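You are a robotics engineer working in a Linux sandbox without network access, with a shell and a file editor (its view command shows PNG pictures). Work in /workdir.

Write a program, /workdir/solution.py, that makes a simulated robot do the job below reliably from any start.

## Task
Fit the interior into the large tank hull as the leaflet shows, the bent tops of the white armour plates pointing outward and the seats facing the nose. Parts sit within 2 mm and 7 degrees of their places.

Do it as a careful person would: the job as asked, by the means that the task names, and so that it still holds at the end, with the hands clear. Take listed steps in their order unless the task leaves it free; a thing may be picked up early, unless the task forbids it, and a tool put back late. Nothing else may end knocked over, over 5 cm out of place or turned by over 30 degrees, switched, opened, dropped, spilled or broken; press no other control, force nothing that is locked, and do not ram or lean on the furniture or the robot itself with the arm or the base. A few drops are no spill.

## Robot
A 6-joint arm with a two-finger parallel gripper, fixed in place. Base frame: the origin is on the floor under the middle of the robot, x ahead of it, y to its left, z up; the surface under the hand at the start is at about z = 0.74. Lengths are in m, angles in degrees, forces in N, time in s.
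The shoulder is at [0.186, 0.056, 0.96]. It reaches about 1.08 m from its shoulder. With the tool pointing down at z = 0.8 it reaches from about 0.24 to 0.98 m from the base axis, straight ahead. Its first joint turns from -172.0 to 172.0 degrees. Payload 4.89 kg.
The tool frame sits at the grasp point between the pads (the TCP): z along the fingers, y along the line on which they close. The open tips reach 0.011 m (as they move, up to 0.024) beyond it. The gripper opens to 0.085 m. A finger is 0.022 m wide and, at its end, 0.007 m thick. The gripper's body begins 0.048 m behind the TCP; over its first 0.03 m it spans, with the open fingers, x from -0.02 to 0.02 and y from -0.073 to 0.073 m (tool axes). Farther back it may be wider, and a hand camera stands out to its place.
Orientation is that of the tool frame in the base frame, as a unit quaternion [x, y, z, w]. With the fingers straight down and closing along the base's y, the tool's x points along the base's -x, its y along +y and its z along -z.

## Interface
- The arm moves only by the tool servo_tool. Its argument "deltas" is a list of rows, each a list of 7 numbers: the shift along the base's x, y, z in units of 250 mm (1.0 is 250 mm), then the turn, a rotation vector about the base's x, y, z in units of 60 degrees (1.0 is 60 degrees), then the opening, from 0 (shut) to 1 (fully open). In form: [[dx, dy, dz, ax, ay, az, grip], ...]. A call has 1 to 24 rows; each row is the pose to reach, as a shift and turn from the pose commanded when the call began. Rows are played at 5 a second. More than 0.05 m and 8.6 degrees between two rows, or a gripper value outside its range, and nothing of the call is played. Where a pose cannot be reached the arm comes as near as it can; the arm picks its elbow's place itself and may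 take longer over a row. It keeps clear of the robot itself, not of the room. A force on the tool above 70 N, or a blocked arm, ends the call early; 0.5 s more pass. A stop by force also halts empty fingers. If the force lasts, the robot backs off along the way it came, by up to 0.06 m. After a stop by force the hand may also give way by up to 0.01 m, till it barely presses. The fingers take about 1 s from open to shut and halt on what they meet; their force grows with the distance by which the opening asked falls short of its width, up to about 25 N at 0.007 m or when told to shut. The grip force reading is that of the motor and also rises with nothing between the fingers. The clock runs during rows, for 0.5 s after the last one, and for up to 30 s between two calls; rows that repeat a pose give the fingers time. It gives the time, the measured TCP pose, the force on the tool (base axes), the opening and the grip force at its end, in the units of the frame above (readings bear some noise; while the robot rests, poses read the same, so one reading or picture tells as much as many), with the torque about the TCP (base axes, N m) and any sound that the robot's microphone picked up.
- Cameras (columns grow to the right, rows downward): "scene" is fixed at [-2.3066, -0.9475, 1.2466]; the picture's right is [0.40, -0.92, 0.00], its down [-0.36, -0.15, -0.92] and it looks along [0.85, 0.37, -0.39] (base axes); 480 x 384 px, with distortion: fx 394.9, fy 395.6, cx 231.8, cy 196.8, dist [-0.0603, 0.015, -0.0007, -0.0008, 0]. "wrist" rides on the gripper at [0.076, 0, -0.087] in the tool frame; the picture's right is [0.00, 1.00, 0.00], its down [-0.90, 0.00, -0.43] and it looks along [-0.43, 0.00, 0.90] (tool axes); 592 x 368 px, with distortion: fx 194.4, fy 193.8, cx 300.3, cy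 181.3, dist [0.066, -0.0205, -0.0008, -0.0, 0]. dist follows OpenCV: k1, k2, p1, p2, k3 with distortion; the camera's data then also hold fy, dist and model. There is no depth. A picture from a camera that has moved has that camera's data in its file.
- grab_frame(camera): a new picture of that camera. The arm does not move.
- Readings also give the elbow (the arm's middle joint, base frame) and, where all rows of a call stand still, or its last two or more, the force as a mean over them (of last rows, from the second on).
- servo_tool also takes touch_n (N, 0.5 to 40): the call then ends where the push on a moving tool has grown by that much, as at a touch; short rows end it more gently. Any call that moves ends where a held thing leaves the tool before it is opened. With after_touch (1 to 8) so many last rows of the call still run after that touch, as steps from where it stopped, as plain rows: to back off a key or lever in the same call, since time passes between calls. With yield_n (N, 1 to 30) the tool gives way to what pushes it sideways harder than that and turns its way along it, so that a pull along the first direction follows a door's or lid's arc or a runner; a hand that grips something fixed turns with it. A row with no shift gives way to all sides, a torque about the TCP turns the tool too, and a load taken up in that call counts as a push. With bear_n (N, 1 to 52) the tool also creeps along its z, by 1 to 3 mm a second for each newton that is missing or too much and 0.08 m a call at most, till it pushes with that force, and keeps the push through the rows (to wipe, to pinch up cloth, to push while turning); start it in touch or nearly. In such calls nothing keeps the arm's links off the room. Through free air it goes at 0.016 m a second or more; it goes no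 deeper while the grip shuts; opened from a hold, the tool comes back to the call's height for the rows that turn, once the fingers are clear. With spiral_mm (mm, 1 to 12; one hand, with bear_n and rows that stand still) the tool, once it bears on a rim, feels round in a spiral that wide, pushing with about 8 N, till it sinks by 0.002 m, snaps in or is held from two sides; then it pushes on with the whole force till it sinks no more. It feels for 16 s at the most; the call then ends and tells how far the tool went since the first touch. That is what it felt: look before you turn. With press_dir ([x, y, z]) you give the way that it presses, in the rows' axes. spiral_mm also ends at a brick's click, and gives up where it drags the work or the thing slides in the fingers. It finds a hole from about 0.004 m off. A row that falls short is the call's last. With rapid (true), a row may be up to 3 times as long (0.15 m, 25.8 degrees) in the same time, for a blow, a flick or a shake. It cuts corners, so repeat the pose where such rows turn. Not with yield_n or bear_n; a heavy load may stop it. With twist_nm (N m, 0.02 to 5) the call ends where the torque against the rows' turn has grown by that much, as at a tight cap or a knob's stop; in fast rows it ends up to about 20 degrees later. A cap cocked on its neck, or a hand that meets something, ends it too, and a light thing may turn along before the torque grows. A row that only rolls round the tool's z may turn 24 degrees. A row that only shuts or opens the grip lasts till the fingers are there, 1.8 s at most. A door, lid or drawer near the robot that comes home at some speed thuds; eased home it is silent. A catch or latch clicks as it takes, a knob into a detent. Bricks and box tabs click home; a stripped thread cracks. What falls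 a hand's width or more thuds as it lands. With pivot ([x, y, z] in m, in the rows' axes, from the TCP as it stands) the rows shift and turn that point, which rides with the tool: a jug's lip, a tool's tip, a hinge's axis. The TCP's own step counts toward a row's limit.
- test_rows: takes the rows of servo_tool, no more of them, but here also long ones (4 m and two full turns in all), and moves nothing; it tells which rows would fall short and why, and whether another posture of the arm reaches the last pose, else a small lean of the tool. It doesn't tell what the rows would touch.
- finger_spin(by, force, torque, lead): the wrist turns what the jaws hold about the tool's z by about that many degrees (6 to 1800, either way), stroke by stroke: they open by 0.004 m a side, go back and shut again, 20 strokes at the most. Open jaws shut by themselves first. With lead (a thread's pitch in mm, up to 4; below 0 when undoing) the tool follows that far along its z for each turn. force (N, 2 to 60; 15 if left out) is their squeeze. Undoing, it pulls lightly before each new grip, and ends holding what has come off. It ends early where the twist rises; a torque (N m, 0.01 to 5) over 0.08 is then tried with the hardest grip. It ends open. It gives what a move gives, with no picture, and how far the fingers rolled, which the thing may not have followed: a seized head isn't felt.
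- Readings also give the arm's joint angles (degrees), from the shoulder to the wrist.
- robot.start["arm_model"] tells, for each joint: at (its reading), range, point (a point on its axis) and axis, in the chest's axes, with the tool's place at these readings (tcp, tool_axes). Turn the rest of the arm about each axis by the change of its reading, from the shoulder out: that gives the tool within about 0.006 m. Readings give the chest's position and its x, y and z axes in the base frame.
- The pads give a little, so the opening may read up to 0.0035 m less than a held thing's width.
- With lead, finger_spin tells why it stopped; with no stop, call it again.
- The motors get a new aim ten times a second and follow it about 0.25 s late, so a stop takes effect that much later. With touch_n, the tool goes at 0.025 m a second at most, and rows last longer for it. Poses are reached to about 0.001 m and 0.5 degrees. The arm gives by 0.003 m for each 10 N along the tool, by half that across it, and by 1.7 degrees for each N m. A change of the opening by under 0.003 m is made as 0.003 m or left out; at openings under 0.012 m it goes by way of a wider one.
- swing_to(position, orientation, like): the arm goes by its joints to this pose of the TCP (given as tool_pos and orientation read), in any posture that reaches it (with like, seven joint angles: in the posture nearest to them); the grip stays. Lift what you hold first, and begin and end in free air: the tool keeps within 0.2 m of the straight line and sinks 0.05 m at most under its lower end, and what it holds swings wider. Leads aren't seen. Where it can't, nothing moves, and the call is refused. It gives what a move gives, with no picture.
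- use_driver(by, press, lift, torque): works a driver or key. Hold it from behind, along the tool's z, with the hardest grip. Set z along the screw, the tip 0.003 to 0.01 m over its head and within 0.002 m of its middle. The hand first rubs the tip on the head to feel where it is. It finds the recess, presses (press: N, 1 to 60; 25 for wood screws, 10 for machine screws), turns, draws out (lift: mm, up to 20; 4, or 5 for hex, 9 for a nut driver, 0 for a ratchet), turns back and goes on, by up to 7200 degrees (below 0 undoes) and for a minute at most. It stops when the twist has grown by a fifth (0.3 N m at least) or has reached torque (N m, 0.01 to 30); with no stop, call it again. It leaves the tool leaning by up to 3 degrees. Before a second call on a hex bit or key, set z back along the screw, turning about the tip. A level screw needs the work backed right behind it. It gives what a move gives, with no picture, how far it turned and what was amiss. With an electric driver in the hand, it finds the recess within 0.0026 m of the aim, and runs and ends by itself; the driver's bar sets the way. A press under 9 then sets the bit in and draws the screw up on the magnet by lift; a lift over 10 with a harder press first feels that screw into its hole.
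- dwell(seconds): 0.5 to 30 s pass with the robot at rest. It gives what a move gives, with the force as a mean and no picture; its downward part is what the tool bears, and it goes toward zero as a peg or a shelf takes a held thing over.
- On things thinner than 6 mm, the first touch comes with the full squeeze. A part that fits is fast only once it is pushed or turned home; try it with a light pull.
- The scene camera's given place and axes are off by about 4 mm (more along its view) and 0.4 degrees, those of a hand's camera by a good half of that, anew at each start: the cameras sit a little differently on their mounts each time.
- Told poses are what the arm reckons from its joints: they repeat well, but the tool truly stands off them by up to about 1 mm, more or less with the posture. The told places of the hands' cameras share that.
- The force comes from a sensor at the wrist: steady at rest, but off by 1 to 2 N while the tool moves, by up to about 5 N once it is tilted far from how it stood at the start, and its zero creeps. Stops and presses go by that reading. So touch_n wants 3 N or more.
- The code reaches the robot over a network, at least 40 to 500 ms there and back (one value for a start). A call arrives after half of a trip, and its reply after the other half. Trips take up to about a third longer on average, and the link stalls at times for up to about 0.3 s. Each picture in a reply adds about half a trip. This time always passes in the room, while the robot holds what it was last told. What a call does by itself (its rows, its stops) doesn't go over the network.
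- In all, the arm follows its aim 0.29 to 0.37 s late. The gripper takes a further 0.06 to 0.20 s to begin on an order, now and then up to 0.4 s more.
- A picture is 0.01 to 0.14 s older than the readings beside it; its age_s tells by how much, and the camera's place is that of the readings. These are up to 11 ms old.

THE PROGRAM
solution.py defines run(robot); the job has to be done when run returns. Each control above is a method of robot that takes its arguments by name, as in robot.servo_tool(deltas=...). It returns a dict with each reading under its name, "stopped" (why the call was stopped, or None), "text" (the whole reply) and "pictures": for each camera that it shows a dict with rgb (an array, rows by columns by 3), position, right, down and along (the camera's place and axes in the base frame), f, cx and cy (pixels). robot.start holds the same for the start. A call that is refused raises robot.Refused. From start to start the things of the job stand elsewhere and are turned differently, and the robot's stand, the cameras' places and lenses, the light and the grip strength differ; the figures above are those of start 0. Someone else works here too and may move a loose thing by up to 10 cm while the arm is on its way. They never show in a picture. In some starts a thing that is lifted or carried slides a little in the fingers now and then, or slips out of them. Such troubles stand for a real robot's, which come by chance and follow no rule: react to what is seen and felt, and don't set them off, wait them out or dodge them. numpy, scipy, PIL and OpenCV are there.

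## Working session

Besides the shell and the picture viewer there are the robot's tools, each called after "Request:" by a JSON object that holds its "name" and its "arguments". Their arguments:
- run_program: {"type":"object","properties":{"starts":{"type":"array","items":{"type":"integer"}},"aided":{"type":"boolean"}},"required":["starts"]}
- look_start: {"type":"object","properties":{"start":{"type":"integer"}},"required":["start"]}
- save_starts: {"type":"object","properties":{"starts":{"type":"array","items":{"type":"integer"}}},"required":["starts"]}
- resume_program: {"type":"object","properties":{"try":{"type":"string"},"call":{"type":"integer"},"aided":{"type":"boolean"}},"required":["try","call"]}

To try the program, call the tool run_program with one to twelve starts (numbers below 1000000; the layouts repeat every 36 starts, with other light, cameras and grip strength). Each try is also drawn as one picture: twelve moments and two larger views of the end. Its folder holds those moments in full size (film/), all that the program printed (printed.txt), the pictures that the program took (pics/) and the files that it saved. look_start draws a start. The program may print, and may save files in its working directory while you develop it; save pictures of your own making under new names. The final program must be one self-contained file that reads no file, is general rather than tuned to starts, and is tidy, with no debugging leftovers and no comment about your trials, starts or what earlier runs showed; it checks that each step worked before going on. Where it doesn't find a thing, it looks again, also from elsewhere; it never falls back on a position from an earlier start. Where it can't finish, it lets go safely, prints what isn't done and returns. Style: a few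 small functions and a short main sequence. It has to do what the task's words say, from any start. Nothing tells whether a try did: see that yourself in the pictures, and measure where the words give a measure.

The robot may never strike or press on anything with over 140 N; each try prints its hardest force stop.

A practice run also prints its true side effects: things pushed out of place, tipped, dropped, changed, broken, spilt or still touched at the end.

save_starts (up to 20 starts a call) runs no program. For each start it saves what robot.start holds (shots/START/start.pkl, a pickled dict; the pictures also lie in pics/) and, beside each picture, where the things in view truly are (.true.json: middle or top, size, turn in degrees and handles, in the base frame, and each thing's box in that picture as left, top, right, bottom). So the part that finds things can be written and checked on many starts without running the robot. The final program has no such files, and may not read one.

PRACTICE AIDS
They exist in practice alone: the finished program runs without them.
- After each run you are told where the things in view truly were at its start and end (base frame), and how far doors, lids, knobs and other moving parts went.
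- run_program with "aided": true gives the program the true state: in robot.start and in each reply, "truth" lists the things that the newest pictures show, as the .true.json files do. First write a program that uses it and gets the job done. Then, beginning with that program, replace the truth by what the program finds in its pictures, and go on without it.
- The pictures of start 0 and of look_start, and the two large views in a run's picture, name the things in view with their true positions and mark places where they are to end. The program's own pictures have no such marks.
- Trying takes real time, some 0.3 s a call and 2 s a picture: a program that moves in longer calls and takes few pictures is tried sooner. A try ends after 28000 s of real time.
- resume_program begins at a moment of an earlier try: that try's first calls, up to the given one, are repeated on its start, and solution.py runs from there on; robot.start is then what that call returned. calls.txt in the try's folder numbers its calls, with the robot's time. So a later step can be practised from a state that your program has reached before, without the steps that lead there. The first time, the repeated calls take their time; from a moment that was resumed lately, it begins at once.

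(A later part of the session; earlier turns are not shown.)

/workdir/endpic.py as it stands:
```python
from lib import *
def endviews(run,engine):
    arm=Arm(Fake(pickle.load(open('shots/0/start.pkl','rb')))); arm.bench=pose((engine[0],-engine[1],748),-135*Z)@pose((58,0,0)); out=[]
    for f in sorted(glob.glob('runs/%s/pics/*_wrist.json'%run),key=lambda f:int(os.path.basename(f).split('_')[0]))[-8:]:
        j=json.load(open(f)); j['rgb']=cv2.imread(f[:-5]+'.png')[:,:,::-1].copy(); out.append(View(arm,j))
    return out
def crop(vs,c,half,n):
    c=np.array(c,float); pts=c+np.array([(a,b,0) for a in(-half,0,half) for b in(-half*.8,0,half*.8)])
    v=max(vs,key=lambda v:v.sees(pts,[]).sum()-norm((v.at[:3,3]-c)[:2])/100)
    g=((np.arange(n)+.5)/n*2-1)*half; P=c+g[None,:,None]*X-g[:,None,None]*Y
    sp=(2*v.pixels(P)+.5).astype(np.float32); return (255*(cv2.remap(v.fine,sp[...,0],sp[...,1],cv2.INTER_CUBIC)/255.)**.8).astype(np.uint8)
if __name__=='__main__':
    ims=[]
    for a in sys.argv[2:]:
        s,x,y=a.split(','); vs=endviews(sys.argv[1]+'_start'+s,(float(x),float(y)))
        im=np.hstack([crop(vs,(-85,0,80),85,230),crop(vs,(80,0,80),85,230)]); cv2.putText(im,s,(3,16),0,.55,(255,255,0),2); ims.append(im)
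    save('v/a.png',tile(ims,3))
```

Request:
{"name": "run_program", "arguments": {"starts": [412,413,414,415,416,417,418,419,420,421,422,423]}}

```text
start 412: the program ran to its end; ended at 1557 s after 593 calls; force stops 0; side effects: none; picture: runs/031_start412/film.png
truly, at the start (base frame, m): model gearbox middle [0.587, -0.242, 0.774], turned -37.0 degrees; model engine middle [0.518, -0.19, 0.778], turned 130.0 degrees; fan bulkhead middle [0.566, -0.431, 0.775], turned -135.0 degrees; engine bulkhead middle [0.219, -0.778, 0.775], turned -135.0 degrees; model radiator middle [0.626, -0.365, 0.776], turned -135.0 degrees; crew seat middle [0.296, -0.853, 0.753], turned 177.0 degrees; long inner armour plate middle [0.396, -0.34, 0.776], turned 45.0 degrees; medium inner armour plate middle [0.401, -0.412, 0.773], turned -138.0 degrees; short inner armour plate middle [0.455, -0.274, 0.754], turned 66.0 degrees; model radiator middle [0.665, -0.403, 0.776], turned -135.0 degrees; crew seat middle [0.065, -0.815, 0.77], turned -135.0 degrees; long inner armour plate middle [0.243, -0.512, 0.776], turned -135.0 degrees; medium inner armour plate middle [0.324, -0.436, 0.764], turned 67.0 degrees; large tank hull middle [0.375, -0.587, 0.783], turned -135.0 degrees; hull project board middle [0.343, -0.555, 0.75], turned -135.0 degrees
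truly, at the end (base frame, m): model gearbox middle [0.476, -0.486, 0.802], turned 46.0 degrees; model engine middle [0.416, -0.546, 0.806], turned -135.0 degrees; round air cleaner middle [0.416, -0.546, 0.835], turned -22.0 degrees; fan bulkhead middle [0.454, -0.508, 0.803], turned 45.0 degrees; engine bulkhead middle [0.38, -0.581, 0.803], turned 45.0 degrees; model radiator middle [0.447, -0.577, 0.804], turned -135.0 degrees; floor locker middle [0.355, -0.607, 0.786], turned -135.0 degrees; crew seat middle [0.303, -0.688, 0.798], turned -135.0 degrees; long inner armour plate middle [0.316, -0.571, 0.804], turned 45.0 degrees; medium inner armour plate middle [0.279, -0.608, 0.804], turned 45.0 degrees; short inner armour plate middle [0.249, -0.64, 0.804], turned 45.0 degrees; model radiator middle [0.385, -0.515, 0.804], turned -135.0 degrees; floor locker middle [0.325, -0.636, 0.786], turned 45.0 degrees; crew seat middle [0.274, -0.658, 0.798], turned -135.0 degrees; long inner armour plate middle [0.391, -0.645, 0.804], turned -135.0 degrees; medium inner armour plate middle [0.353, -0.683, 0.804], turned -135.0 degrees
the medium plate is not where it was
the medium plate slipped out of the fingers
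All parts are fitted.

start 413: the program ran to its end; ended at 1393 s after 571 calls; force stops 0; side effects: none; picture: runs/031_start413/film.png
truly, at the start (base frame, m): model gearbox middle [0.632, -0.101, 0.77], turned -135.0 degrees; model engine middle [0.753, -0.2, 0.778], turned -153.0 degrees; fan bulkhead middle [0.707, -0.361, 0.775], turned -135.0 degrees; engine bulkhead middle [0.36, -0.707, 0.775], turned -135.0 degrees; model radiator middle [0.768, -0.294, 0.776], turned -135.0 degrees; floor locker middle [0.244, -0.866, 0.75], turned -139.0 degrees; crew seat middle [0.257, -0.789, 0.77], turned 16.0 degrees; long inner armour plate middle [0.538, -0.269, 0.776], turned 45.0 degrees; medium inner armour plate middle [0.401, -0.375, 0.754], turned -46.0 degrees; short inner armour plate middle [0.658, -0.566, 0.746], turned 29.0 degrees; model radiator middle [0.806, -0.333, 0.776], turned -135.0 degrees; floor locker middle [0.353, -0.797, 0.758], turned -160.0 degrees; crew seat middle [0.179, -0.728, 0.77], turned -113.0 degrees; long inner armour plate middle [0.384, -0.441, 0.776], turned -135.0 degrees; medium inner armour plate middle [0.351, -0.423, 0.754], turned -44.0 degrees; short inner armour plate middle [0.354, -0.483, 0.757], turned 47.0 degrees
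truly, at the end (base frame, m): model gearbox middle [0.617, -0.415, 0.802], turned 45.0 degrees; model engine middle [0.557, -0.475, 0.806], turned 45.0 degrees; fan bulkhead middle [0.595, -0.437, 0.803], turned -135.0 degrees; engine bulkhead middle [0.52, -0.512, 0.803], turned 45.0 degrees; model radiator middle [0.588, -0.507, 0.804], turned -135.0 degrees; floor locker middle [0.466, -0.565, 0.786], turned -135.0 degrees; crew seat middle [0.444, -0.617, 0.798], turned -136.0 degrees; long inner armour plate middle [0.457, -0.5, 0.804], turned 45.0 degrees; medium inner armour plate middle [0.42, -0.538, 0.804], turned 45.0 degrees; short inner armour plate middle [0.463, -0.641, 0.804], turned -135.0 degrees; model radiator middle [0.526, -0.444, 0.804], turned -135.0 degrees; floor locker middle [0.496, -0.536, 0.786], turned -135.0 degrees; crew seat middle [0.415, -0.587, 0.798], turned -135.0 degrees; long inner armour plate middle [0.531, -0.575, 0.804], turned -135.0 degrees; medium inner armour plate middle [0.494, -0.612, 0.804], turned -135.0 degrees; short inner armour plate middle [0.39, -0.568, 0.804], turned 45.0 degrees
All parts are fitted.

start 414: the program ran to its end; ended at 1294 s after 577 calls; force stops 0; side effects: none; picture: runs/031_start414/film.png
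truly, at the start (base frame, m): model gearbox middle [0.655, -0.214, 0.774], turned -33.0 degrees; model engine middle [0.721, -0.318, 0.778], turned -135.0 degrees; round air cleaner middle [0.386, -0.45, 0.754], turned -56.0 degrees; fan bulkhead middle [0.707, -0.431, 0.775], turned -135.0 degrees; engine bulkhead middle [0.36, -0.778, 0.775], turned -135.0 degrees; model radiator middle [0.768, -0.365, 0.776], turned -135.0 degrees; floor locker middle [0.111, -0.826, 0.75], turned -122.0 degrees; long inner armour plate middle [0.538, -0.34, 0.776], turned 45.0 degrees; medium inner armour plate middle [0.297, -0.588, 0.765], turned 53.0 degrees; short inner armour plate middle [0.482, -0.326, 0.752], turned 163.0 degrees; model radiator middle [0.806, -0.403, 0.776], turned -135.0 degrees; floor locker middle [0.307, -0.93, 0.758], turned -48.0 degrees; long inner armour plate middle [0.384, -0.512, 0.776], turned -135.0 degrees; medium inner armour plate middle [0.439, -0.384, 0.754], turned 171.0 degrees
truly, at the end (base frame, m): model gearbox middle [0.618, -0.485, 0.802], turned -135.0 degrees; model engine middle [0.558, -0.545, 0.806], turned 45.0 degrees; round air cleaner middle [0.558, -0.545, 0.835], turned -13.0 degrees; fan bulkhead middle [0.595, -0.507, 0.803], turned -135.0 degrees; engine bulkhead middle [0.521, -0.582, 0.803], turned 45.0 degrees; model radiator middle [0.589, -0.577, 0.804], turned -135.0 degrees; floor locker middle [0.467, -0.636, 0.786], turned 45.0 degrees; crew seat middle [0.416, -0.658, 0.798], turned -135.0 degrees; long inner armour plate middle [0.459, -0.572, 0.804], turned 45.0 degrees; medium inner armour plate middle [0.495, -0.683, 0.804], turned -135.0 degrees; short inner armour plate middle [0.391,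 -0.64, 0.804], turned 45.0 degrees; model radiator middle [0.527, -0.514, 0.804], turned -135.0 degrees; floor locker middle [0.497, -0.607, 0.786], turned 45.0 degrees; crew seat middle [0.445, -0.688, 0.798], turned -136.0 degrees; long inner armour plate middle [0.532, -0.645, 0.804], turned -135.0 degrees; medium inner armour plate middle [0.421, -0.608, 0.804], turned 45.0 degrees
All parts are fitted.

start 415: the program ran to its end; ended at 1285 s after 566 calls; force stops 0; side effects: none; picture: runs/031_start415/film.png
truly, at the start (base frame, m): model gearbox middle [0.602, -0.113, 0.774], turned -16.0 degrees; model engine middle [0.667, -0.171, 0.778], turned -125.0 degrees; round air cleaner middle [0.146, -0.629, 0.754], turned -154.0 degrees; fan bulkhead middle [0.672, -0.325, 0.775], turned -135.0 degrees; engine bulkhead middle [0.325, -0.672, 0.775], turned -135.0 degrees; model radiator middle [0.733, -0.259, 0.776], turned -135.0 degrees; floor locker middle [0.145, -0.74, 0.755], turned -171.0 degrees; crew seat middle [0.231, -0.82, 0.762], turned -115.0 degrees; long inner armour plate middle [0.502, -0.234, 0.776], turned 45.0 degrees; medium inner armour plate middle [0.178, -0.5, 0.753], turned 137.0 degrees; short inner armour plate middle [0.551, -0.195, 0.754], turned 124.0 degrees; model radiator middle [0.771, -0.297, 0.776], turned -135.0 degrees; floor locker middle [0.23, -0.673, 0.758], turned 42.0 degrees; crew seat middle [0.298, -0.711, 0.77], turned 150.0 degrees; long inner armour plate middle [0.349, -0.406, 0.776], turned -135.0 degrees; medium inner armour plate middle [0.479, -0.192, 0.753], turned -154.0 degrees
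truly, at the end (base frame, m): model gearbox middle [0.582, -0.38, 0.802], turned -135.0 degrees; model engine middle [0.522, -0.439, 0.806], turned 45.0 degrees; round air cleaner middle [0.522, -0.439, 0.835], turned -44.0 degrees; fan bulkhead middle [0.56, -0.402, 0.803], turned -135.0 degrees; engine bulkhead middle [0.485, -0.476, 0.803], turned 45.0 degrees; model radiator middle [0.553, -0.47, 0.804], turned -135.0 degrees; floor locker middle [0.431, -0.53, 0.786], turned -135.0 degrees; crew seat middle [0.379, -0.551, 0.798], turned -135.0 degrees; long inner armour plate middle [0.422, -0.464, 0.804], turned 45.0 degrees; medium inner armour plate middle [0.459, -0.576, 0.804], turned -135.0 degrees; short inner armour plate middle [0.355, -0.533, 0.804], turned 45.0 degrees; model radiator middle [0.491, -0.408, 0.804], turned -135.0 degrees; floor locker middle [0.461, -0.5, 0.786], turned -135.0 degrees; crew seat middle [0.409, -0.581, 0.798], turned -135.0 degrees; long inner armour plate middle [0.496, -0.539, 0.804], turned -135.0 degrees; medium inner armour plate middle [0.385, -0.501, 0.804], turned 45.0 degrees
All parts are fitted.

start 416: the program ran to its end; ended at 1432 s after 607 calls; force stops 0; side effects: none; picture: runs/031_start416/film.png
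truly, at the start (base frame, m): model gearbox middle [0.502, -0.253, 0.774], turned 48.0 degrees; model engine middle [0.61, -0.231, 0.778], turned 139.0 degrees; round air cleaner middle [0.071, -0.639, 0.754], turned 109.0 degrees; fan bulkhead middle [0.601, -0.396, 0.775], turned -135.0 degrees; engine bulkhead middle [0.255, -0.742, 0.775], turned -135.0 degrees; model radiator middle [0.662, -0.33, 0.776], turned -135.0 degrees; floor locker middle [0.169, -0.774, 0.758], turned -28.0 degrees; crew seat middle [0.05, -0.823, 0.762], turned 75.0 degrees; long inner armour plate middle [0.432, -0.304, 0.776], turned 45.0 degrees; medium inner armour plate middle [0.326, -0.366, 0.754], turned 8.0 degrees; short inner armour plate middle [0.246, -0.446, 0.746], turned 42.0 degrees; model radiator middle [0.7, -0.368, 0.776], turned -135.0 degrees; floor locker middle [0.26, -0.873, 0.756], turned -105.0 degrees; crew seat middle [0.132, -0.896, 0.762], turned -92.0 degrees; long inner armour plate middle [0.278, -0.476, 0.776], turned -135.0 degrees; medium inner armour plate middle [0.152, -0.515, 0.752], turned -81.0 degrees
truly, at the end (base frame, m): model gearbox middle [0.512, -0.45, 0.802], turned 45.0 degrees; model engine middle [0.452, -0.51, 0.806], turned -135.0 degrees; round air cleaner middle [0.452, -0.509, 0.835], turned 101.0 degrees; fan bulkhead middle [0.49, -0.472, 0.803], turned 45.0 degrees; engine bulkhead middle [0.415, -0.547, 0.803], turned -135.0 degrees; model radiator middle [0.483, -0.541, 0.804], turned 45.0 degrees; floor locker middle [0.391, -0.57, 0.786], turned 45.0 degrees; crew seat middle [0.31, -0.622, 0.798], turned -135.0 degrees; long inner armour plate middle [0.352, -0.535, 0.804], turned 45.0 degrees; medium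 inner armour plate middle [0.315, -0.572, 0.804], turned 45.0 degrees; short inner armour plate middle [0.285, -0.604, 0.804], turned 45.0 degrees; model radiator middle [0.421, -0.479, 0.804], turned -135.0 degrees; floor locker middle [0.361, -0.6, 0.786], turned 45.0 degrees; crew seat middle [0.339, -0.652, 0.798], turned -135.0 degrees; long inner armour plate middle [0.427, -0.609, 0.804], turned -135.0 degrees; medium inner armour plate middle [0.389, -0.647, 0.804], turned -135.0 degrees
All parts are fitted.

start 417: the program ran to its end; ended at 1587 s after 671 calls; force stops 0; side effects: none; picture: runs/031_start417/film.png
truly, at the start (base frame, m): model gearbox middle [0.605, -0.257, 0.774], turned 124.0 degrees; model engine middle [0.71, -0.32, 0.778], turned 36.0 degrees; fan bulkhead middle [0.672, -0.467, 0.775], turned -135.0 degrees; engine bulkhead middle [0.325, -0.813, 0.775], turned -135.0 degrees; model radiator middle [0.732, -0.4, 0.776], turned -135.0 degrees; floor locker middle [0.175, -0.957, 0.75], turned 61.0 degrees; crew seat middle [0.125, -0.878, 0.753], turned 103.0 degrees; long inner armour plate middle [0.502, -0.375, 0.776], turned 45.0 degrees; medium inner armour plate middle [0.426, -0.414, 0.754], turned 145.0 degrees; short inner armour plate middle [0.607, -0.412, 0.754], turned -47.0 degrees; model radiator middle [0.771, -0.439, 0.776], turned -135.0 degrees; floor locker middle [0.285, -0.981, 0.757], turned -167.0 degrees; long inner armour plate middle [0.349, -0.547, 0.776], turned -135.0 degrees; medium inner armour plate middle [0.453, -0.362, 0.753], turned -101.0 degrees; short inner armour plate middle [0.372, -0.474, 0.754], turned -46.0 degrees
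truly, at the end (base frame, m): model gearbox middle [0.583, -0.521, 0.802], turned 45.0 degrees; model engine middle [0.522, -0.581, 0.806], turned -135.0 degrees; fan bulkhead middle [0.561, -0.543, 0.803], turned -135.0 degrees; engine bulkhead middle [0.486, -0.618, 0.803], turned -135.0 degrees; model radiator middle [0.554, -0.612, 0.804], turned 45.0 degrees; floor locker middle [0.432, -0.672, 0.786], turned -135.0 degrees; crew seat middle [0.38, -0.694, 0.798], turned -135.0 degrees; long inner armour plate middle [0.423, -0.606, 0.804], turned 45.0 degrees; short inner armour plate middle [0.356, -0.675, 0.804], turned 45.0 degrees; model radiator middle [0.491, -0.55, 0.804], turned -135.0 degrees; floor locker middle [0.461, -0.642, 0.786], turned -135.0 degrees; crew seat middle [0.41, -0.724, 0.798], turned -135.0 degrees; long inner armour plate middle [0.497, -0.681, 0.804], turned -135.0 degrees; medium inner armour plate middle [0.386, -0.644, 0.804], turned 45.0 degrees; large tank hull middle [0.481, -0.622, 0.783], turned -135.0 degrees; hull project board middle [0.449, -0.591, 0.75], turned -135.0 degrees
the short plate did not go into its place
the medium plate slipped out of the fingers
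All parts are fitted.

start 418: the program ran to its end; ended at 1518 s after 619 calls; force stops 0; side effects: none; picture: runs/031_start418/film.png
truly, at the start (base frame, m): model gearbox middle [0.552, -0.306, 0.774], turned -123.0 degrees; model engine middle [0.65, -0.395, 0.778], turned -95.0 degrees; fan bulkhead middle [0.601, -0.538, 0.775], turned -135.0 degrees; engine bulkhead middle [0.254, -0.884, 0.775], turned -135.0 degrees; model radiator middle [0.662, -0.471, 0.776], turned -135.0 degrees; long inner armour plate middle [0.432, -0.446, 0.776], turned 45.0 degrees; medium inner armour plate middle [0.216, -0.61, 0.754], turned 59.0 degrees; short inner armour plate middle [0.496, -0.382, 0.754], turned -140.0 degrees; model radiator middle [0.7, -0.509, 0.776], turned -135.0 degrees; floor locker middle [0.181, -0.788, 0.758], turned 9.0 degrees; long inner armour plate middle [0.275, -0.614, 0.776], turned -135.0 degrees; medium inner armour plate middle [0.26, -0.661, 0.761], turned 39.0 degrees; short inner armour plate middle [0.131, -0.731, 0.754], turned -14.0 degrees
truly, at the end (base frame, m): model gearbox middle [0.512, -0.591, 0.802], turned 45.0 degrees; model engine middle [0.452, -0.651, 0.806], turned -135.0 degrees; round air cleaner middle [0.452, -0.651, 0.835], turned -16.0 degrees; fan bulkhead middle [0.49, -0.613, 0.803], turned -135.0 degrees; engine bulkhead middle [0.415, -0.688, 0.803], turned -135.0 degrees; model radiator middle [0.483, -0.682, 0.804], turned -135.0 degrees; floor locker middle [0.361, -0.742, 0.786], turned -135.0 degrees; crew seat middle [0.339, -0.793, 0.798], turned -135.0 degrees; long inner armour plate middle [0.352, -0.676, 0.804], turned 45.0 degrees; medium inner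 armour plate middle [0.389, -0.788, 0.804], turned -135.0 degrees; short inner armour plate middle [0.285, -0.745, 0.804], turned 45.0 degrees; model radiator middle [0.421, -0.62, 0.804], turned -135.0 degrees; floor locker middle [0.391, -0.712, 0.786], turned -135.0 degrees; crew seat middle [0.31, -0.763, 0.798], turned -135.0 degrees; long inner armour plate middle [0.426, -0.751, 0.804], turned -135.0 degrees; medium inner armour plate middle [0.315, -0.714, 0.804], turned 45.0 degrees
the short plate is not where it was
All parts are fitted.

start 419: the program ran to its end; ended at 1417 s after 621 calls; force stops 0; side effects: none; picture: runs/031_start419/film.png
truly, at the start (base frame, m): model gearbox middle [0.586, -0.104, 0.774], turned 47.0 degrees; model engine middle [0.615, -0.212, 0.778], turned -135.0 degrees; fan bulkhead middle [0.601, -0.325, 0.775], turned -135.0 degrees; engine bulkhead middle [0.254, -0.672, 0.775], turned -135.0 degrees; model radiator middle [0.662, -0.259, 0.776], turned -135.0 degrees; floor locker middle [0.098, -0.75, 0.756], turned -26.0 degrees; long inner armour plate middle [0.432, -0.234, 0.776], turned 45.0 degrees; medium inner armour plate middle [0.209, -0.384, 0.752], turned 169.0 degrees; short inner armour plate middle [0.348, -0.27, 0.754], turned 120.0 degrees; model radiator middle [0.7, -0.297, 0.776], turned -135.0 degrees; floor locker middle [0.182, -0.848, 0.754], turned -156.0 degrees; crew seat middle [0.309, -0.759, 0.762], turned -24.0 degrees; long inner armour plate middle [0.278, -0.406, 0.776], turned -135.0 degrees; medium inner armour plate middle [0.412, -0.217, 0.754], turned 129.0 degrees; large tank hull middle [0.41, -0.481, 0.783], turned -135.0 degrees; hull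 project board middle [0.378, -0.449, 0.75], turned -135.0 degrees
truly, at the end (base frame, m): model gearbox middle [0.511, -0.38, 0.802], turned -135.0 degrees; model engine middle [0.451, -0.44, 0.806], turned 45.0 degrees; round air cleaner middle [0.451, -0.441, 0.835], turned 169.0 degrees; fan bulkhead middle [0.489, -0.402, 0.803], turned -135.0 degrees; engine bulkhead middle [0.414, -0.477, 0.803], turned 45.0 degrees; model radiator middle [0.482, -0.471, 0.804], turned 45.0 degrees; floor locker middle [0.39, -0.501, 0.786], turned -135.0 degrees; crew seat middle [0.339, -0.582, 0.798], turned -135.0 degrees; long inner armour plate middle [0.352, -0.466, 0.804], turned 45.0 degrees; medium inner armour plate middle [0.388, -0.577, 0.804], turned -135.0 degrees; short inner armour plate middle [0.284, -0.533, 0.804], turned 45.0 degrees; model radiator middle [0.42, -0.409, 0.804], turned -135.0 degrees; floor locker middle [0.361, -0.531, 0.786], turned -135.0 degrees; crew seat middle [0.309, -0.553, 0.798], turned -135.0 degrees; long inner armour plate middle [0.426, -0.54, 0.804], turned -135.0 degrees; medium inner armour plate middle [0.315, -0.503, 0.804], turned 45.0 degrees
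the long plate did not go into its place
All parts are fitted.

start 420: the program ran to its end; ended at 1502 s after 677 calls; force stops 0; side effects: none; picture: runs/031_start420/film.png
truly, at the start (base frame, m): model gearbox middle [0.266, -0.429, 0.774], turned 135.0 degrees; model engine middle [0.606, -0.288, 0.778], turned -14.0 degrees; fan bulkhead middle [0.566, -0.431, 0.775], turned -135.0 degrees; engine bulkhead middle [0.219, -0.778, 0.775], turned -135.0 degrees; model radiator middle [0.626, -0.365, 0.776], turned -135.0 degrees; floor locker middle [0.165, -0.796, 0.758], turned -74.0 degrees; crew seat middle [0.144, -0.97, 0.753], turned 159.0 degrees; long inner armour plate middle [0.396, -0.34, 0.776], turned 45.0 degrees; medium inner armour plate middle [0.203, -0.477, 0.754], turned -67.0 degrees; short inner armour plate middle [0.332, -0.449, 0.754], turned -14.0 degrees; model radiator middle [0.665, -0.403, 0.776], turned -135.0 degrees; floor locker middle [0.016, -0.864, 0.75], turned 18.0 degrees; long inner armour plate middle [0.243, -0.512, 0.776], turned -135.0 degrees; medium inner armour plate middle [0.484, -0.302, 0.754], turned -54.0 degrees; short inner armour plate middle [0.154, -0.513, 0.752], turned -64.0 degrees; large tank hull middle [0.375, -0.587, 0.783], turned -135.0 degrees
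truly, at the end (base frame, m): model gearbox middle [0.476, -0.486, 0.802], turned 45.0 degrees; model engine middle [0.416, -0.546, 0.806], turned -135.0 degrees; fan bulkhead middle [0.454, -0.508, 0.803], turned -135.0 degrees; engine bulkhead middle [0.379, -0.583, 0.803], turned -135.0 degrees; model radiator middle [0.447, -0.577, 0.804], turned 45.0 degrees; floor locker middle [0.355, -0.606, 0.786], turned -135.0 degrees; crew seat middle [0.273, -0.658, 0.798], turned -135.0 degrees; long inner armour plate middle [0.316, -0.571, 0.804], turned 45.0 degrees; short inner armour plate middle [0.25, -0.64, 0.804], turned 45.0 degrees; model radiator middle [0.385, -0.515, 0.804], turned 45.0 degrees; floor locker middle [0.325, -0.636, 0.786], turned 45.0 degrees; crew seat middle [0.303, -0.688, 0.798], turned -135.0 degrees; long inner armour plate middle [0.391, -0.645, 0.804], turned -135.0 degrees; medium inner armour plate middle [0.279, -0.608, 0.804], turned 45.0 degrees; short inner armour plate middle [0.323, -0.713, 0.804], turned -135.0 degrees; large tank hull middle [0.375, -0.587, 0.783], turned -135.0 degrees
the seat slipped out of the fingers
no free way was found for the arm
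All parts are fitted.

start 421: the program ran to its end; ended at 1467 s after 621 calls; force stops 0; side effects: none; picture: runs/031_start421/film.png
truly, at the start (base frame, m): model gearbox middle [0.581, -0.221, 0.774], turned 51.0 degrees; model engine middle [0.761, -0.119, 0.761], turned 114.0 degrees; fan bulkhead middle [0.672, -0.325, 0.775], turned -135.0 degrees; engine bulkhead middle [0.325, -0.672, 0.775], turned -135.0 degrees; model radiator middle [0.733, -0.259, 0.776], turned -135.0 degrees; floor locker middle [0.09, -0.724, 0.75], turned -104.0 degrees; crew seat middle [0.342, -0.826, 0.753], turned 63.0 degrees; long inner armour plate middle [0.502, -0.234, 0.776], turned 45.0 degrees; medium inner armour plate middle [0.181, -0.591, 0.754], turned -44.0 degrees; short inner armour plate middle [0.431, -0.358, 0.754], turned -59.0 degrees; model radiator middle [0.771, -0.297, 0.776], turned -135.0 degrees; floor locker middle [0.347, -0.779, 0.756], turned 45.0 degrees; crew seat middle [0.253, -0.665, 0.77], turned 127.0 degrees; long inner armour plate middle [0.349, -0.406, 0.776], turned -135.0 degrees; short inner armour plate middle [0.37, -0.34, 0.754], turned -45.0 degrees; large tank hull middle [0.481, -0.481, 0.783], turned -135.0 degrees
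truly, at the end (base frame, m): model gearbox middle [0.582, -0.38, 0.802], turned 45.0 degrees; model engine middle [0.522, -0.439, 0.806], turned -135.0 degrees; fan bulkhead middle [0.56, -0.401, 0.803], turned -135.0 degrees; engine bulkhead middle [0.485, -0.477, 0.803], turned -135.0 degrees; model radiator middle [0.553, -0.471, 0.804], turned -135.0 degrees; floor locker middle [0.431, -0.53, 0.786], turned 45.0 degrees; crew seat middle [0.38, -0.553, 0.798], turned -135.0 degrees; long inner armour plate middle [0.423, -0.465, 0.804], turned 45.0 degrees; model radiator middle [0.491, -0.409, 0.804], turned -135.0 degrees; floor locker middle [0.461, -0.5, 0.786], turned 45.0 degrees; crew seat middle [0.41, -0.582, 0.798], turned -135.0 degrees; long inner armour plate middle [0.497, -0.539, 0.804], turned -135.0 degrees; medium inner armour plate middle [0.385, -0.503, 0.804], turned 45.0 degrees; short inner armour plate middle [0.356, -0.534, 0.804], turned 45.0 degrees; large tank hull middle [0.481, -0.481, 0.783], turned -135.0 degrees; hull project board middle [0.449, -0.449, 0.75], turned -135.0 degrees
All parts are fitted.

start 422: the program ran to its end; ended at 1430 s after 599 calls; force stops 0; side effects: none; picture: runs/031_start422/film.png
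truly, at the start (base frame, m): model gearbox middle [0.641, -0.242, 0.774], turned -103.0 degrees; model engine middle [0.794, -0.23, 0.761], turned -42.0 degrees; round air cleaner middle [0.317, -0.489, 0.75], turned 35.0 degrees; fan bulkhead middle [0.707, -0.431, 0.775], turned -135.0 degrees; engine bulkhead middle [0.36, -0.778, 0.775], turned -135.0 degrees; model radiator middle [0.768, -0.365, 0.776], turned -135.0 degrees; floor locker middle [0.332, -0.938, 0.756], turned -10.0 degrees; crew seat middle [0.302, -0.883, 0.77], turned 72.0 degrees; long inner armour plate middle [0.538, -0.34, 0.776], turned 45.0 degrees; medium inner armour plate middle [0.387, -0.43, 0.753], turned 142.0 degrees; short inner armour plate middle [0.518, -0.29, 0.752], turned 42.0 degrees; model radiator middle [0.806, -0.403, 0.776], turned -135.0 degrees; floor locker middle [0.139, -0.841, 0.75], turned 24.0 degrees; crew seat middle [0.395, -0.882, 0.765], turned -45.0 degrees; long inner armour plate middle [0.384, -0.512, 0.776], turned -135.0 degrees; medium inner armour plate middle [0.298, -0.564, 0.755], turned -17.0 degrees
truly, at the end (base frame, m): model gearbox middle [0.618, -0.485, 0.802], turned -135.0 degrees; model engine middle [0.558, -0.545, 0.806], turned -135.0 degrees; round air cleaner middle [0.558, -0.545, 0.835], turned 179.0 degrees; fan bulkhead middle [0.596, -0.507, 0.803], turned -135.0 degrees; engine bulkhead middle [0.521, -0.582, 0.803], turned -135.0 degrees; model radiator middle [0.589, -0.577, 0.804], turned 45.0 degrees; floor locker middle [0.496, -0.606, 0.786], turned 44.0 degrees; crew seat middle [0.415, -0.657, 0.798], turned -135.0 degrees; long inner armour plate middle [0.458, -0.57, 0.804], turned 45.0 degrees;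 medium inner armour plate middle [0.421, -0.607, 0.804], turned 45.0 degrees; short inner armour plate middle [0.39, -0.638, 0.804], turned 45.0 degrees; model radiator middle [0.527, -0.514, 0.804], turned 45.0 degrees; floor locker middle [0.467, -0.636, 0.786], turned -135.0 degrees; crew seat middle [0.445, -0.687, 0.798], turned -136.0 degrees; long inner armour plate middle [0.532, -0.645, 0.804], turned -135.0 degrees; medium inner armour plate middle [0.494, -0.682, 0.804], turned -135.0 degrees
All parts are fitted.

start 423: the program ran to its end; ended at 1525 s after 626 calls; force stops 0; side effects: none; picture: runs/031_start423/film.png
truly, at the start (base frame, m): model gearbox middle [0.534, -0.307, 0.774], turned -143.0 degrees; model engine middle [0.686, -0.354, 0.778], turned -135.0 degrees; round air cleaner middle [0.179, -0.693, 0.754], turned 82.0 degrees; fan bulkhead middle [0.672, -0.467, 0.775], turned -135.0 degrees; engine bulkhead middle [0.325, -0.813, 0.775], turned -135.0 degrees; model radiator middle [0.732, -0.4, 0.776], turned -135.0 degrees; floor locker middle [0.139, -0.903, 0.75], turned -90.0 degrees; crew seat middle [0.17, -0.954, 0.762], turned 148.0 degrees; long inner armour plate middle [0.502, -0.375, 0.776], turned 45.0 degrees; medium inner armour plate middle [0.109, -0.764, 0.754], turned -21.0 degrees; short inner armour plate middle [0.209, -0.607, 0.753], turned -155.0 degrees; model radiator middle [0.771, -0.439, 0.776], turned -135.0 degrees; floor locker middle [0.208, -0.774, 0.758], turned 37.0 degrees; crew seat middle [0.224, -1.006, 0.762], turned -105.0 degrees; long inner armour plate middle [0.349, -0.547, 0.776], turned -135.0 degrees; medium inner armour plate middle [0.595, -0.238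, 0.754], turned 175.0 degrees
truly, at the end (base frame, m): model gearbox middle [0.582, -0.52, 0.802], turned -135.0 degrees; model engine middle [0.522, -0.58, 0.806], turned 45.0 degrees; round air cleaner middle [0.522, -0.58, 0.835], turned -137.0 degrees; fan bulkhead middle [0.56, -0.542, 0.803], turned -135.0 degrees; engine bulkhead middle [0.484, -0.618, 0.803], turned 45.0 degrees; model radiator middle [0.553, -0.611, 0.804], turned -135.0 degrees; floor locker middle [0.431, -0.671, 0.786], turned 45.0 degrees; crew seat middle [0.409, -0.723, 0.798], turned -135.0 degrees; long inner armour plate middle [0.423, -0.605, 0.804], turned 45.0 degrees; medium inner armour plate middle [0.459, -0.717, 0.804], turned -135.0 degrees; short inner armour plate middle [0.429, -0.747, 0.804], turned -135.0 degrees; model radiator middle [0.491, -0.549, 0.804], turned -135.0 degrees; floor locker middle [0.461, -0.641, 0.786], turned 45.0 degrees; crew seat middle [0.38, -0.693, 0.798], turned -135.0 degrees; long inner armour plate middle [0.497, -0.68, 0.804], turned -135.0 degrees; medium inner armour plate middle [0.385, -0.643, 0.804], turned 45.0 degrees
the long plate did not go into its place
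All parts are fitted.
```

```bash
cd /workdir && python3 endchk.py <<'E'
412: g476,486,802,46 e416,546,806,-135 a416,546,835,0 f454,508,803,45 b380,581,803,45 r447,577,804,-135 k355,607,786,-135 s303,688,798,-135 L316,571,804,45 M279,608,804,45 S249,640,804,45 r385,515,804,-135 k325,636,786,45 s274,658,798,-135 L391,645,804,-135 M353,683,804,-135
413: g617,415,802,45 e557,475,806,45 f595,437,803,-135 b520,512,803,45 r588,507,804,-135 k466,565,786,-135 s444,617,798,-136 L457,500,804,45 M420,538,804,45 S463,641,804,-135 r526,444,804,-135 k496,536,786,-135 s415,587,798,-135 L531,575,804,-135 M494,612,804,-135 S390,568,804,45
414: g618,485,802,-135 e558,545,806,45 a558,545,835,0 f595,507,803,-135 b521,582,803,45 r589,577,804,-135 k467,636,786,45 s416,658,798,-135 L459,572,804,45 M495,683,804,-135 S391,640,804,45 r527,514,804,-135 k497,607,786,45 s445,688,798,-136 L532,645,804,-135 M421,608,804,45
415: g582,380,802,-135 e522,439,806,45 a522,439,835,0 f560,402,803,-135 b485,476,803,45 r553,470,804,-135 k431,530,786,-135 s379,551,798,-135 L422,464,804,45 M459,576,804,-135 S355,533,804,45 r491,408,804,-135 k461,500,786,-135 s409,581,798,-135 L496,539,804,-135 M385,501,804,45
416: g512,450,802,45 e452,510,806,-135 a452,509,835,0 f490,472,803,45 b415,547,803,-135 r483,541,804,45 k391,570,786,45 s310,622,798,-135 L352,535,804,45 M315,572,804,45 S285,604,804,45 r421,479,804,-135 k361,600,786,45 s339,652,798,-135 L427,609,804,-135 M389,647,804,-135
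417: g583,521,802,45 e522,581,806,-135 f561,543,803,-135 b486,618,803,-135 r554,612,804,45 k432,672,786,-135 s380,694,798,-135 L423,606,804,45 S356,675,804,45 r491,550,804,-135 k461,642,786,-135 s410,724,798,-135 L497,681,804,-135 M386,644,804,45 H481,622,783,-135
418: g512,591,802,45 e452,651,806,-135 a452,651,835,0 f490,613,803,-135 b415,688,803,-135 r483,682,804,-135 k361,742,786,-135 s339,793,798,-135 L352,676,804,45 M389,788,804,-135 S285,745,804,45 r421,620,804,-135 k391,712,786,-135 s310,763,798,-135 L426,751,804,-135 M315,714,804,45
419: g511,380,802,-135 e451,440,806,45 a451,441,835,0 f489,402,803,-135 b414,477,803,45 r482,471,804,45 k390,501,786,-135 s339,582,798,-135 L352,466,804,45 M388,577,804,-135 S284,533,804,45 r420,409,804,-135 k361,531,786,-135 s309,553,798,-135 L426,540,804,-135 M315,503,804,45
420: g476,486,802,45 e416,546,806,-135 f454,508,803,-135 b379,583,803,-135 r447,577,804,45 k355,606,786,-135 s273,658,798,-135 L316,571,804,45 S250,640,804,45 r385,515,804,45 k325,636,786,45 s303,688,798,-135 L391,645,804,-135 M279,608,804,45 S323,713,804,-135 H375,587,783,-135
421: g582,380,802,45 e522,439,806,-135 f560,401,803,-135 b485,477,803,-135 r553,471,804,-135 k431,530,786,45 s380,553,798,-135 L423,465,804,45 r491,409,804,-135 k461,500,786,45 s410,582,798,-135 L497,539,804,-135 M385,503,804,45 S356,534,804,45 H481,481,783,-135
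422: g618,485,802,-135 e558,545,806,-135 a558,545,835,0 f596,507,803,-135 b521,582,803,-135 r589,577,804,45 k496,606,786,44 s415,657,798,-135 L458,570,804,45 M421,607,804,45 S390,638,804,45 r527,514,804,45 k467,636,786,-135 s445,687,798,-136 L532,645,804,-135 M494,682,804,-135
423: g582,520,802,-135 e522,580,806,45 a522,580,835,0 f560,542,803,-135 b484,618,803,45 r553,611,804,-135 k431,671,786,45 s409,723,798,-135 L423,605,804,45 M459,717,804,-135 S429,747,804,-135 r491,549,804,-135 k461,641,786,45 s380,693,798,-135 L497,680,804,-135 M385,643,804,45
E
python3 endpic.py 031 412,416,546 413,557,475 414,558,545 415,522,439 416,452,510 417,522,581 418,452,651 419,451,440 420,416,546 421,522,439 422,558,545 423,522,580; cmp solution.py runs/031_start412/solution.py && echo same file; grep -n -i -E "#D|debug|trial run|start [0-9]|pickle|open\(" solution.py; tail -14 solution.py
```

```text
412 fit  bulk [1.8, 0.5, 0.0, 0.0] plate [0.5, 2.5, 0.0, 0.0] rest [0.4, 0.5, 0.5, 1.0] unlisted: [(13, 'short plate')]
413 fit  bulk [0.2, 0.1, 0.0, 0.0] plate [1.0, 2.5, 0.0, 0.0] rest [0.6, 0.6, 0.5, 1.0] unlisted: [(2, 'air cleaner')]
414 fit  bulk [0.5, 0.9, 0.0, 0.0] plate [0.8, 2.4, 0.0, 0.0] rest [0.6, 0.5, 0.5, 1.0] unlisted: [(13, 'short plate')]
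415 fit  bulk [0.7, 0.8, 0.0, 0.0] plate [0.8, 2.6, 0.0, 0.0] rest [0.6, 0.8, 0.5, 0.0] unlisted: [(13, 'short plate')]
416 fit  bulk [0.4, 0.3, 0.0, 0.0] plate [0.7, 2.3, 0.0, 0.0] rest [0.6, 0.5, 0.5, 0.0] unlisted: [(13, 'short plate')]
417 hull bulk [0.4, 0.7, 0.0, 0.0] plate [0.4, 2.6, 0.0, 0.0] rest [0.7, 0.9, 0.5, 0.0] unlisted: [(2, 'air cleaner'), (12, 'medium plate'), (13, 'short plate')]
418 fit  bulk [0.2, 0.1, 0.0, 0.0] plate [1.0, 2.6, 0.0, 0.0] rest [0.6, 0.4, 0.5, 0.0] unlisted: [(13, 'short plate')]
419 fit  bulk [0.2, 0.2, 0.0, 0.0] plate [0.4, 2.4, 0.0, 0.0] rest [0.6, 0.5, 0.5, 0.0] unlisted: [(13, 'short plate')]
420 hull bulk [0.3, 0.0, 0.0, 0.0] plate [0.4, 2.6, 0.0, 0.0] rest [0.4, 0.9, 0.5, 0.0] unlisted: [(2, 'air cleaner'), (12, 'medium plate')]
421 hull bulk [0.4, 0.7, 0.0, 0.0] plate [0.4, 1.9, 0.0, 0.0] rest [0.7, 0.7, 0.5, 0.0] unlisted: [(2, 'air cleaner'), (12, 'medium plate'), (13, 'short plate')]
422 fit  bulk [0.1, 0.2, 0.0, 0.0] plate [0.8, 2.5, 0.0, 0.0] rest [0.6, 0.8, 0.5, 1.0] unlisted: [(13, 'short plate')]
423 fit  bulk [1.5, 0.1, 0.0, 0.0] plate [0.6, 2.6, 0.0, 0.0] rest [0.7, 0.4, 0.5, 0.0] unlisted: [(16, 'short plate')]
same file
        arm.move(pose(40 * Z) @ arm.at, touch_n=5)


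def run(robot):
    arm, scene = Arm(robot), Scene()
    try:
        set_up(arm, scene)
        assemble(arm, scene)
    except Trouble as trouble:
        print(trouble)
    if scene.fitted or scene.loose:
        withdraw(arm, scene)
    left = [name for number, (name, _) in enumerate(STEPS) if number not in scene.fitted]
    print('Not fitted: ' + ', '.join(left) if left else 'All parts are fitted.')
```

View /workdir/v/a.png

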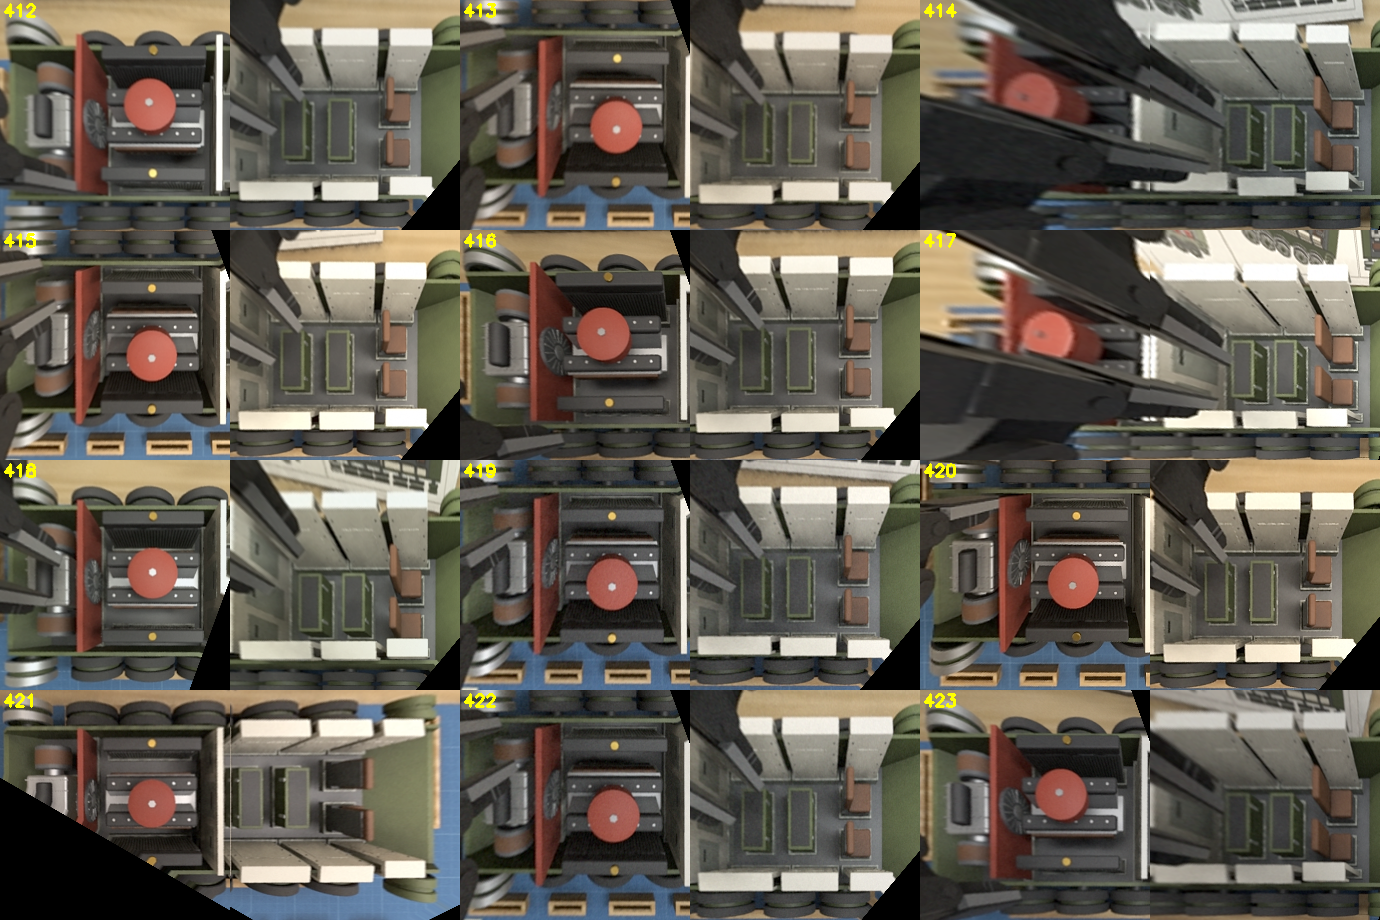

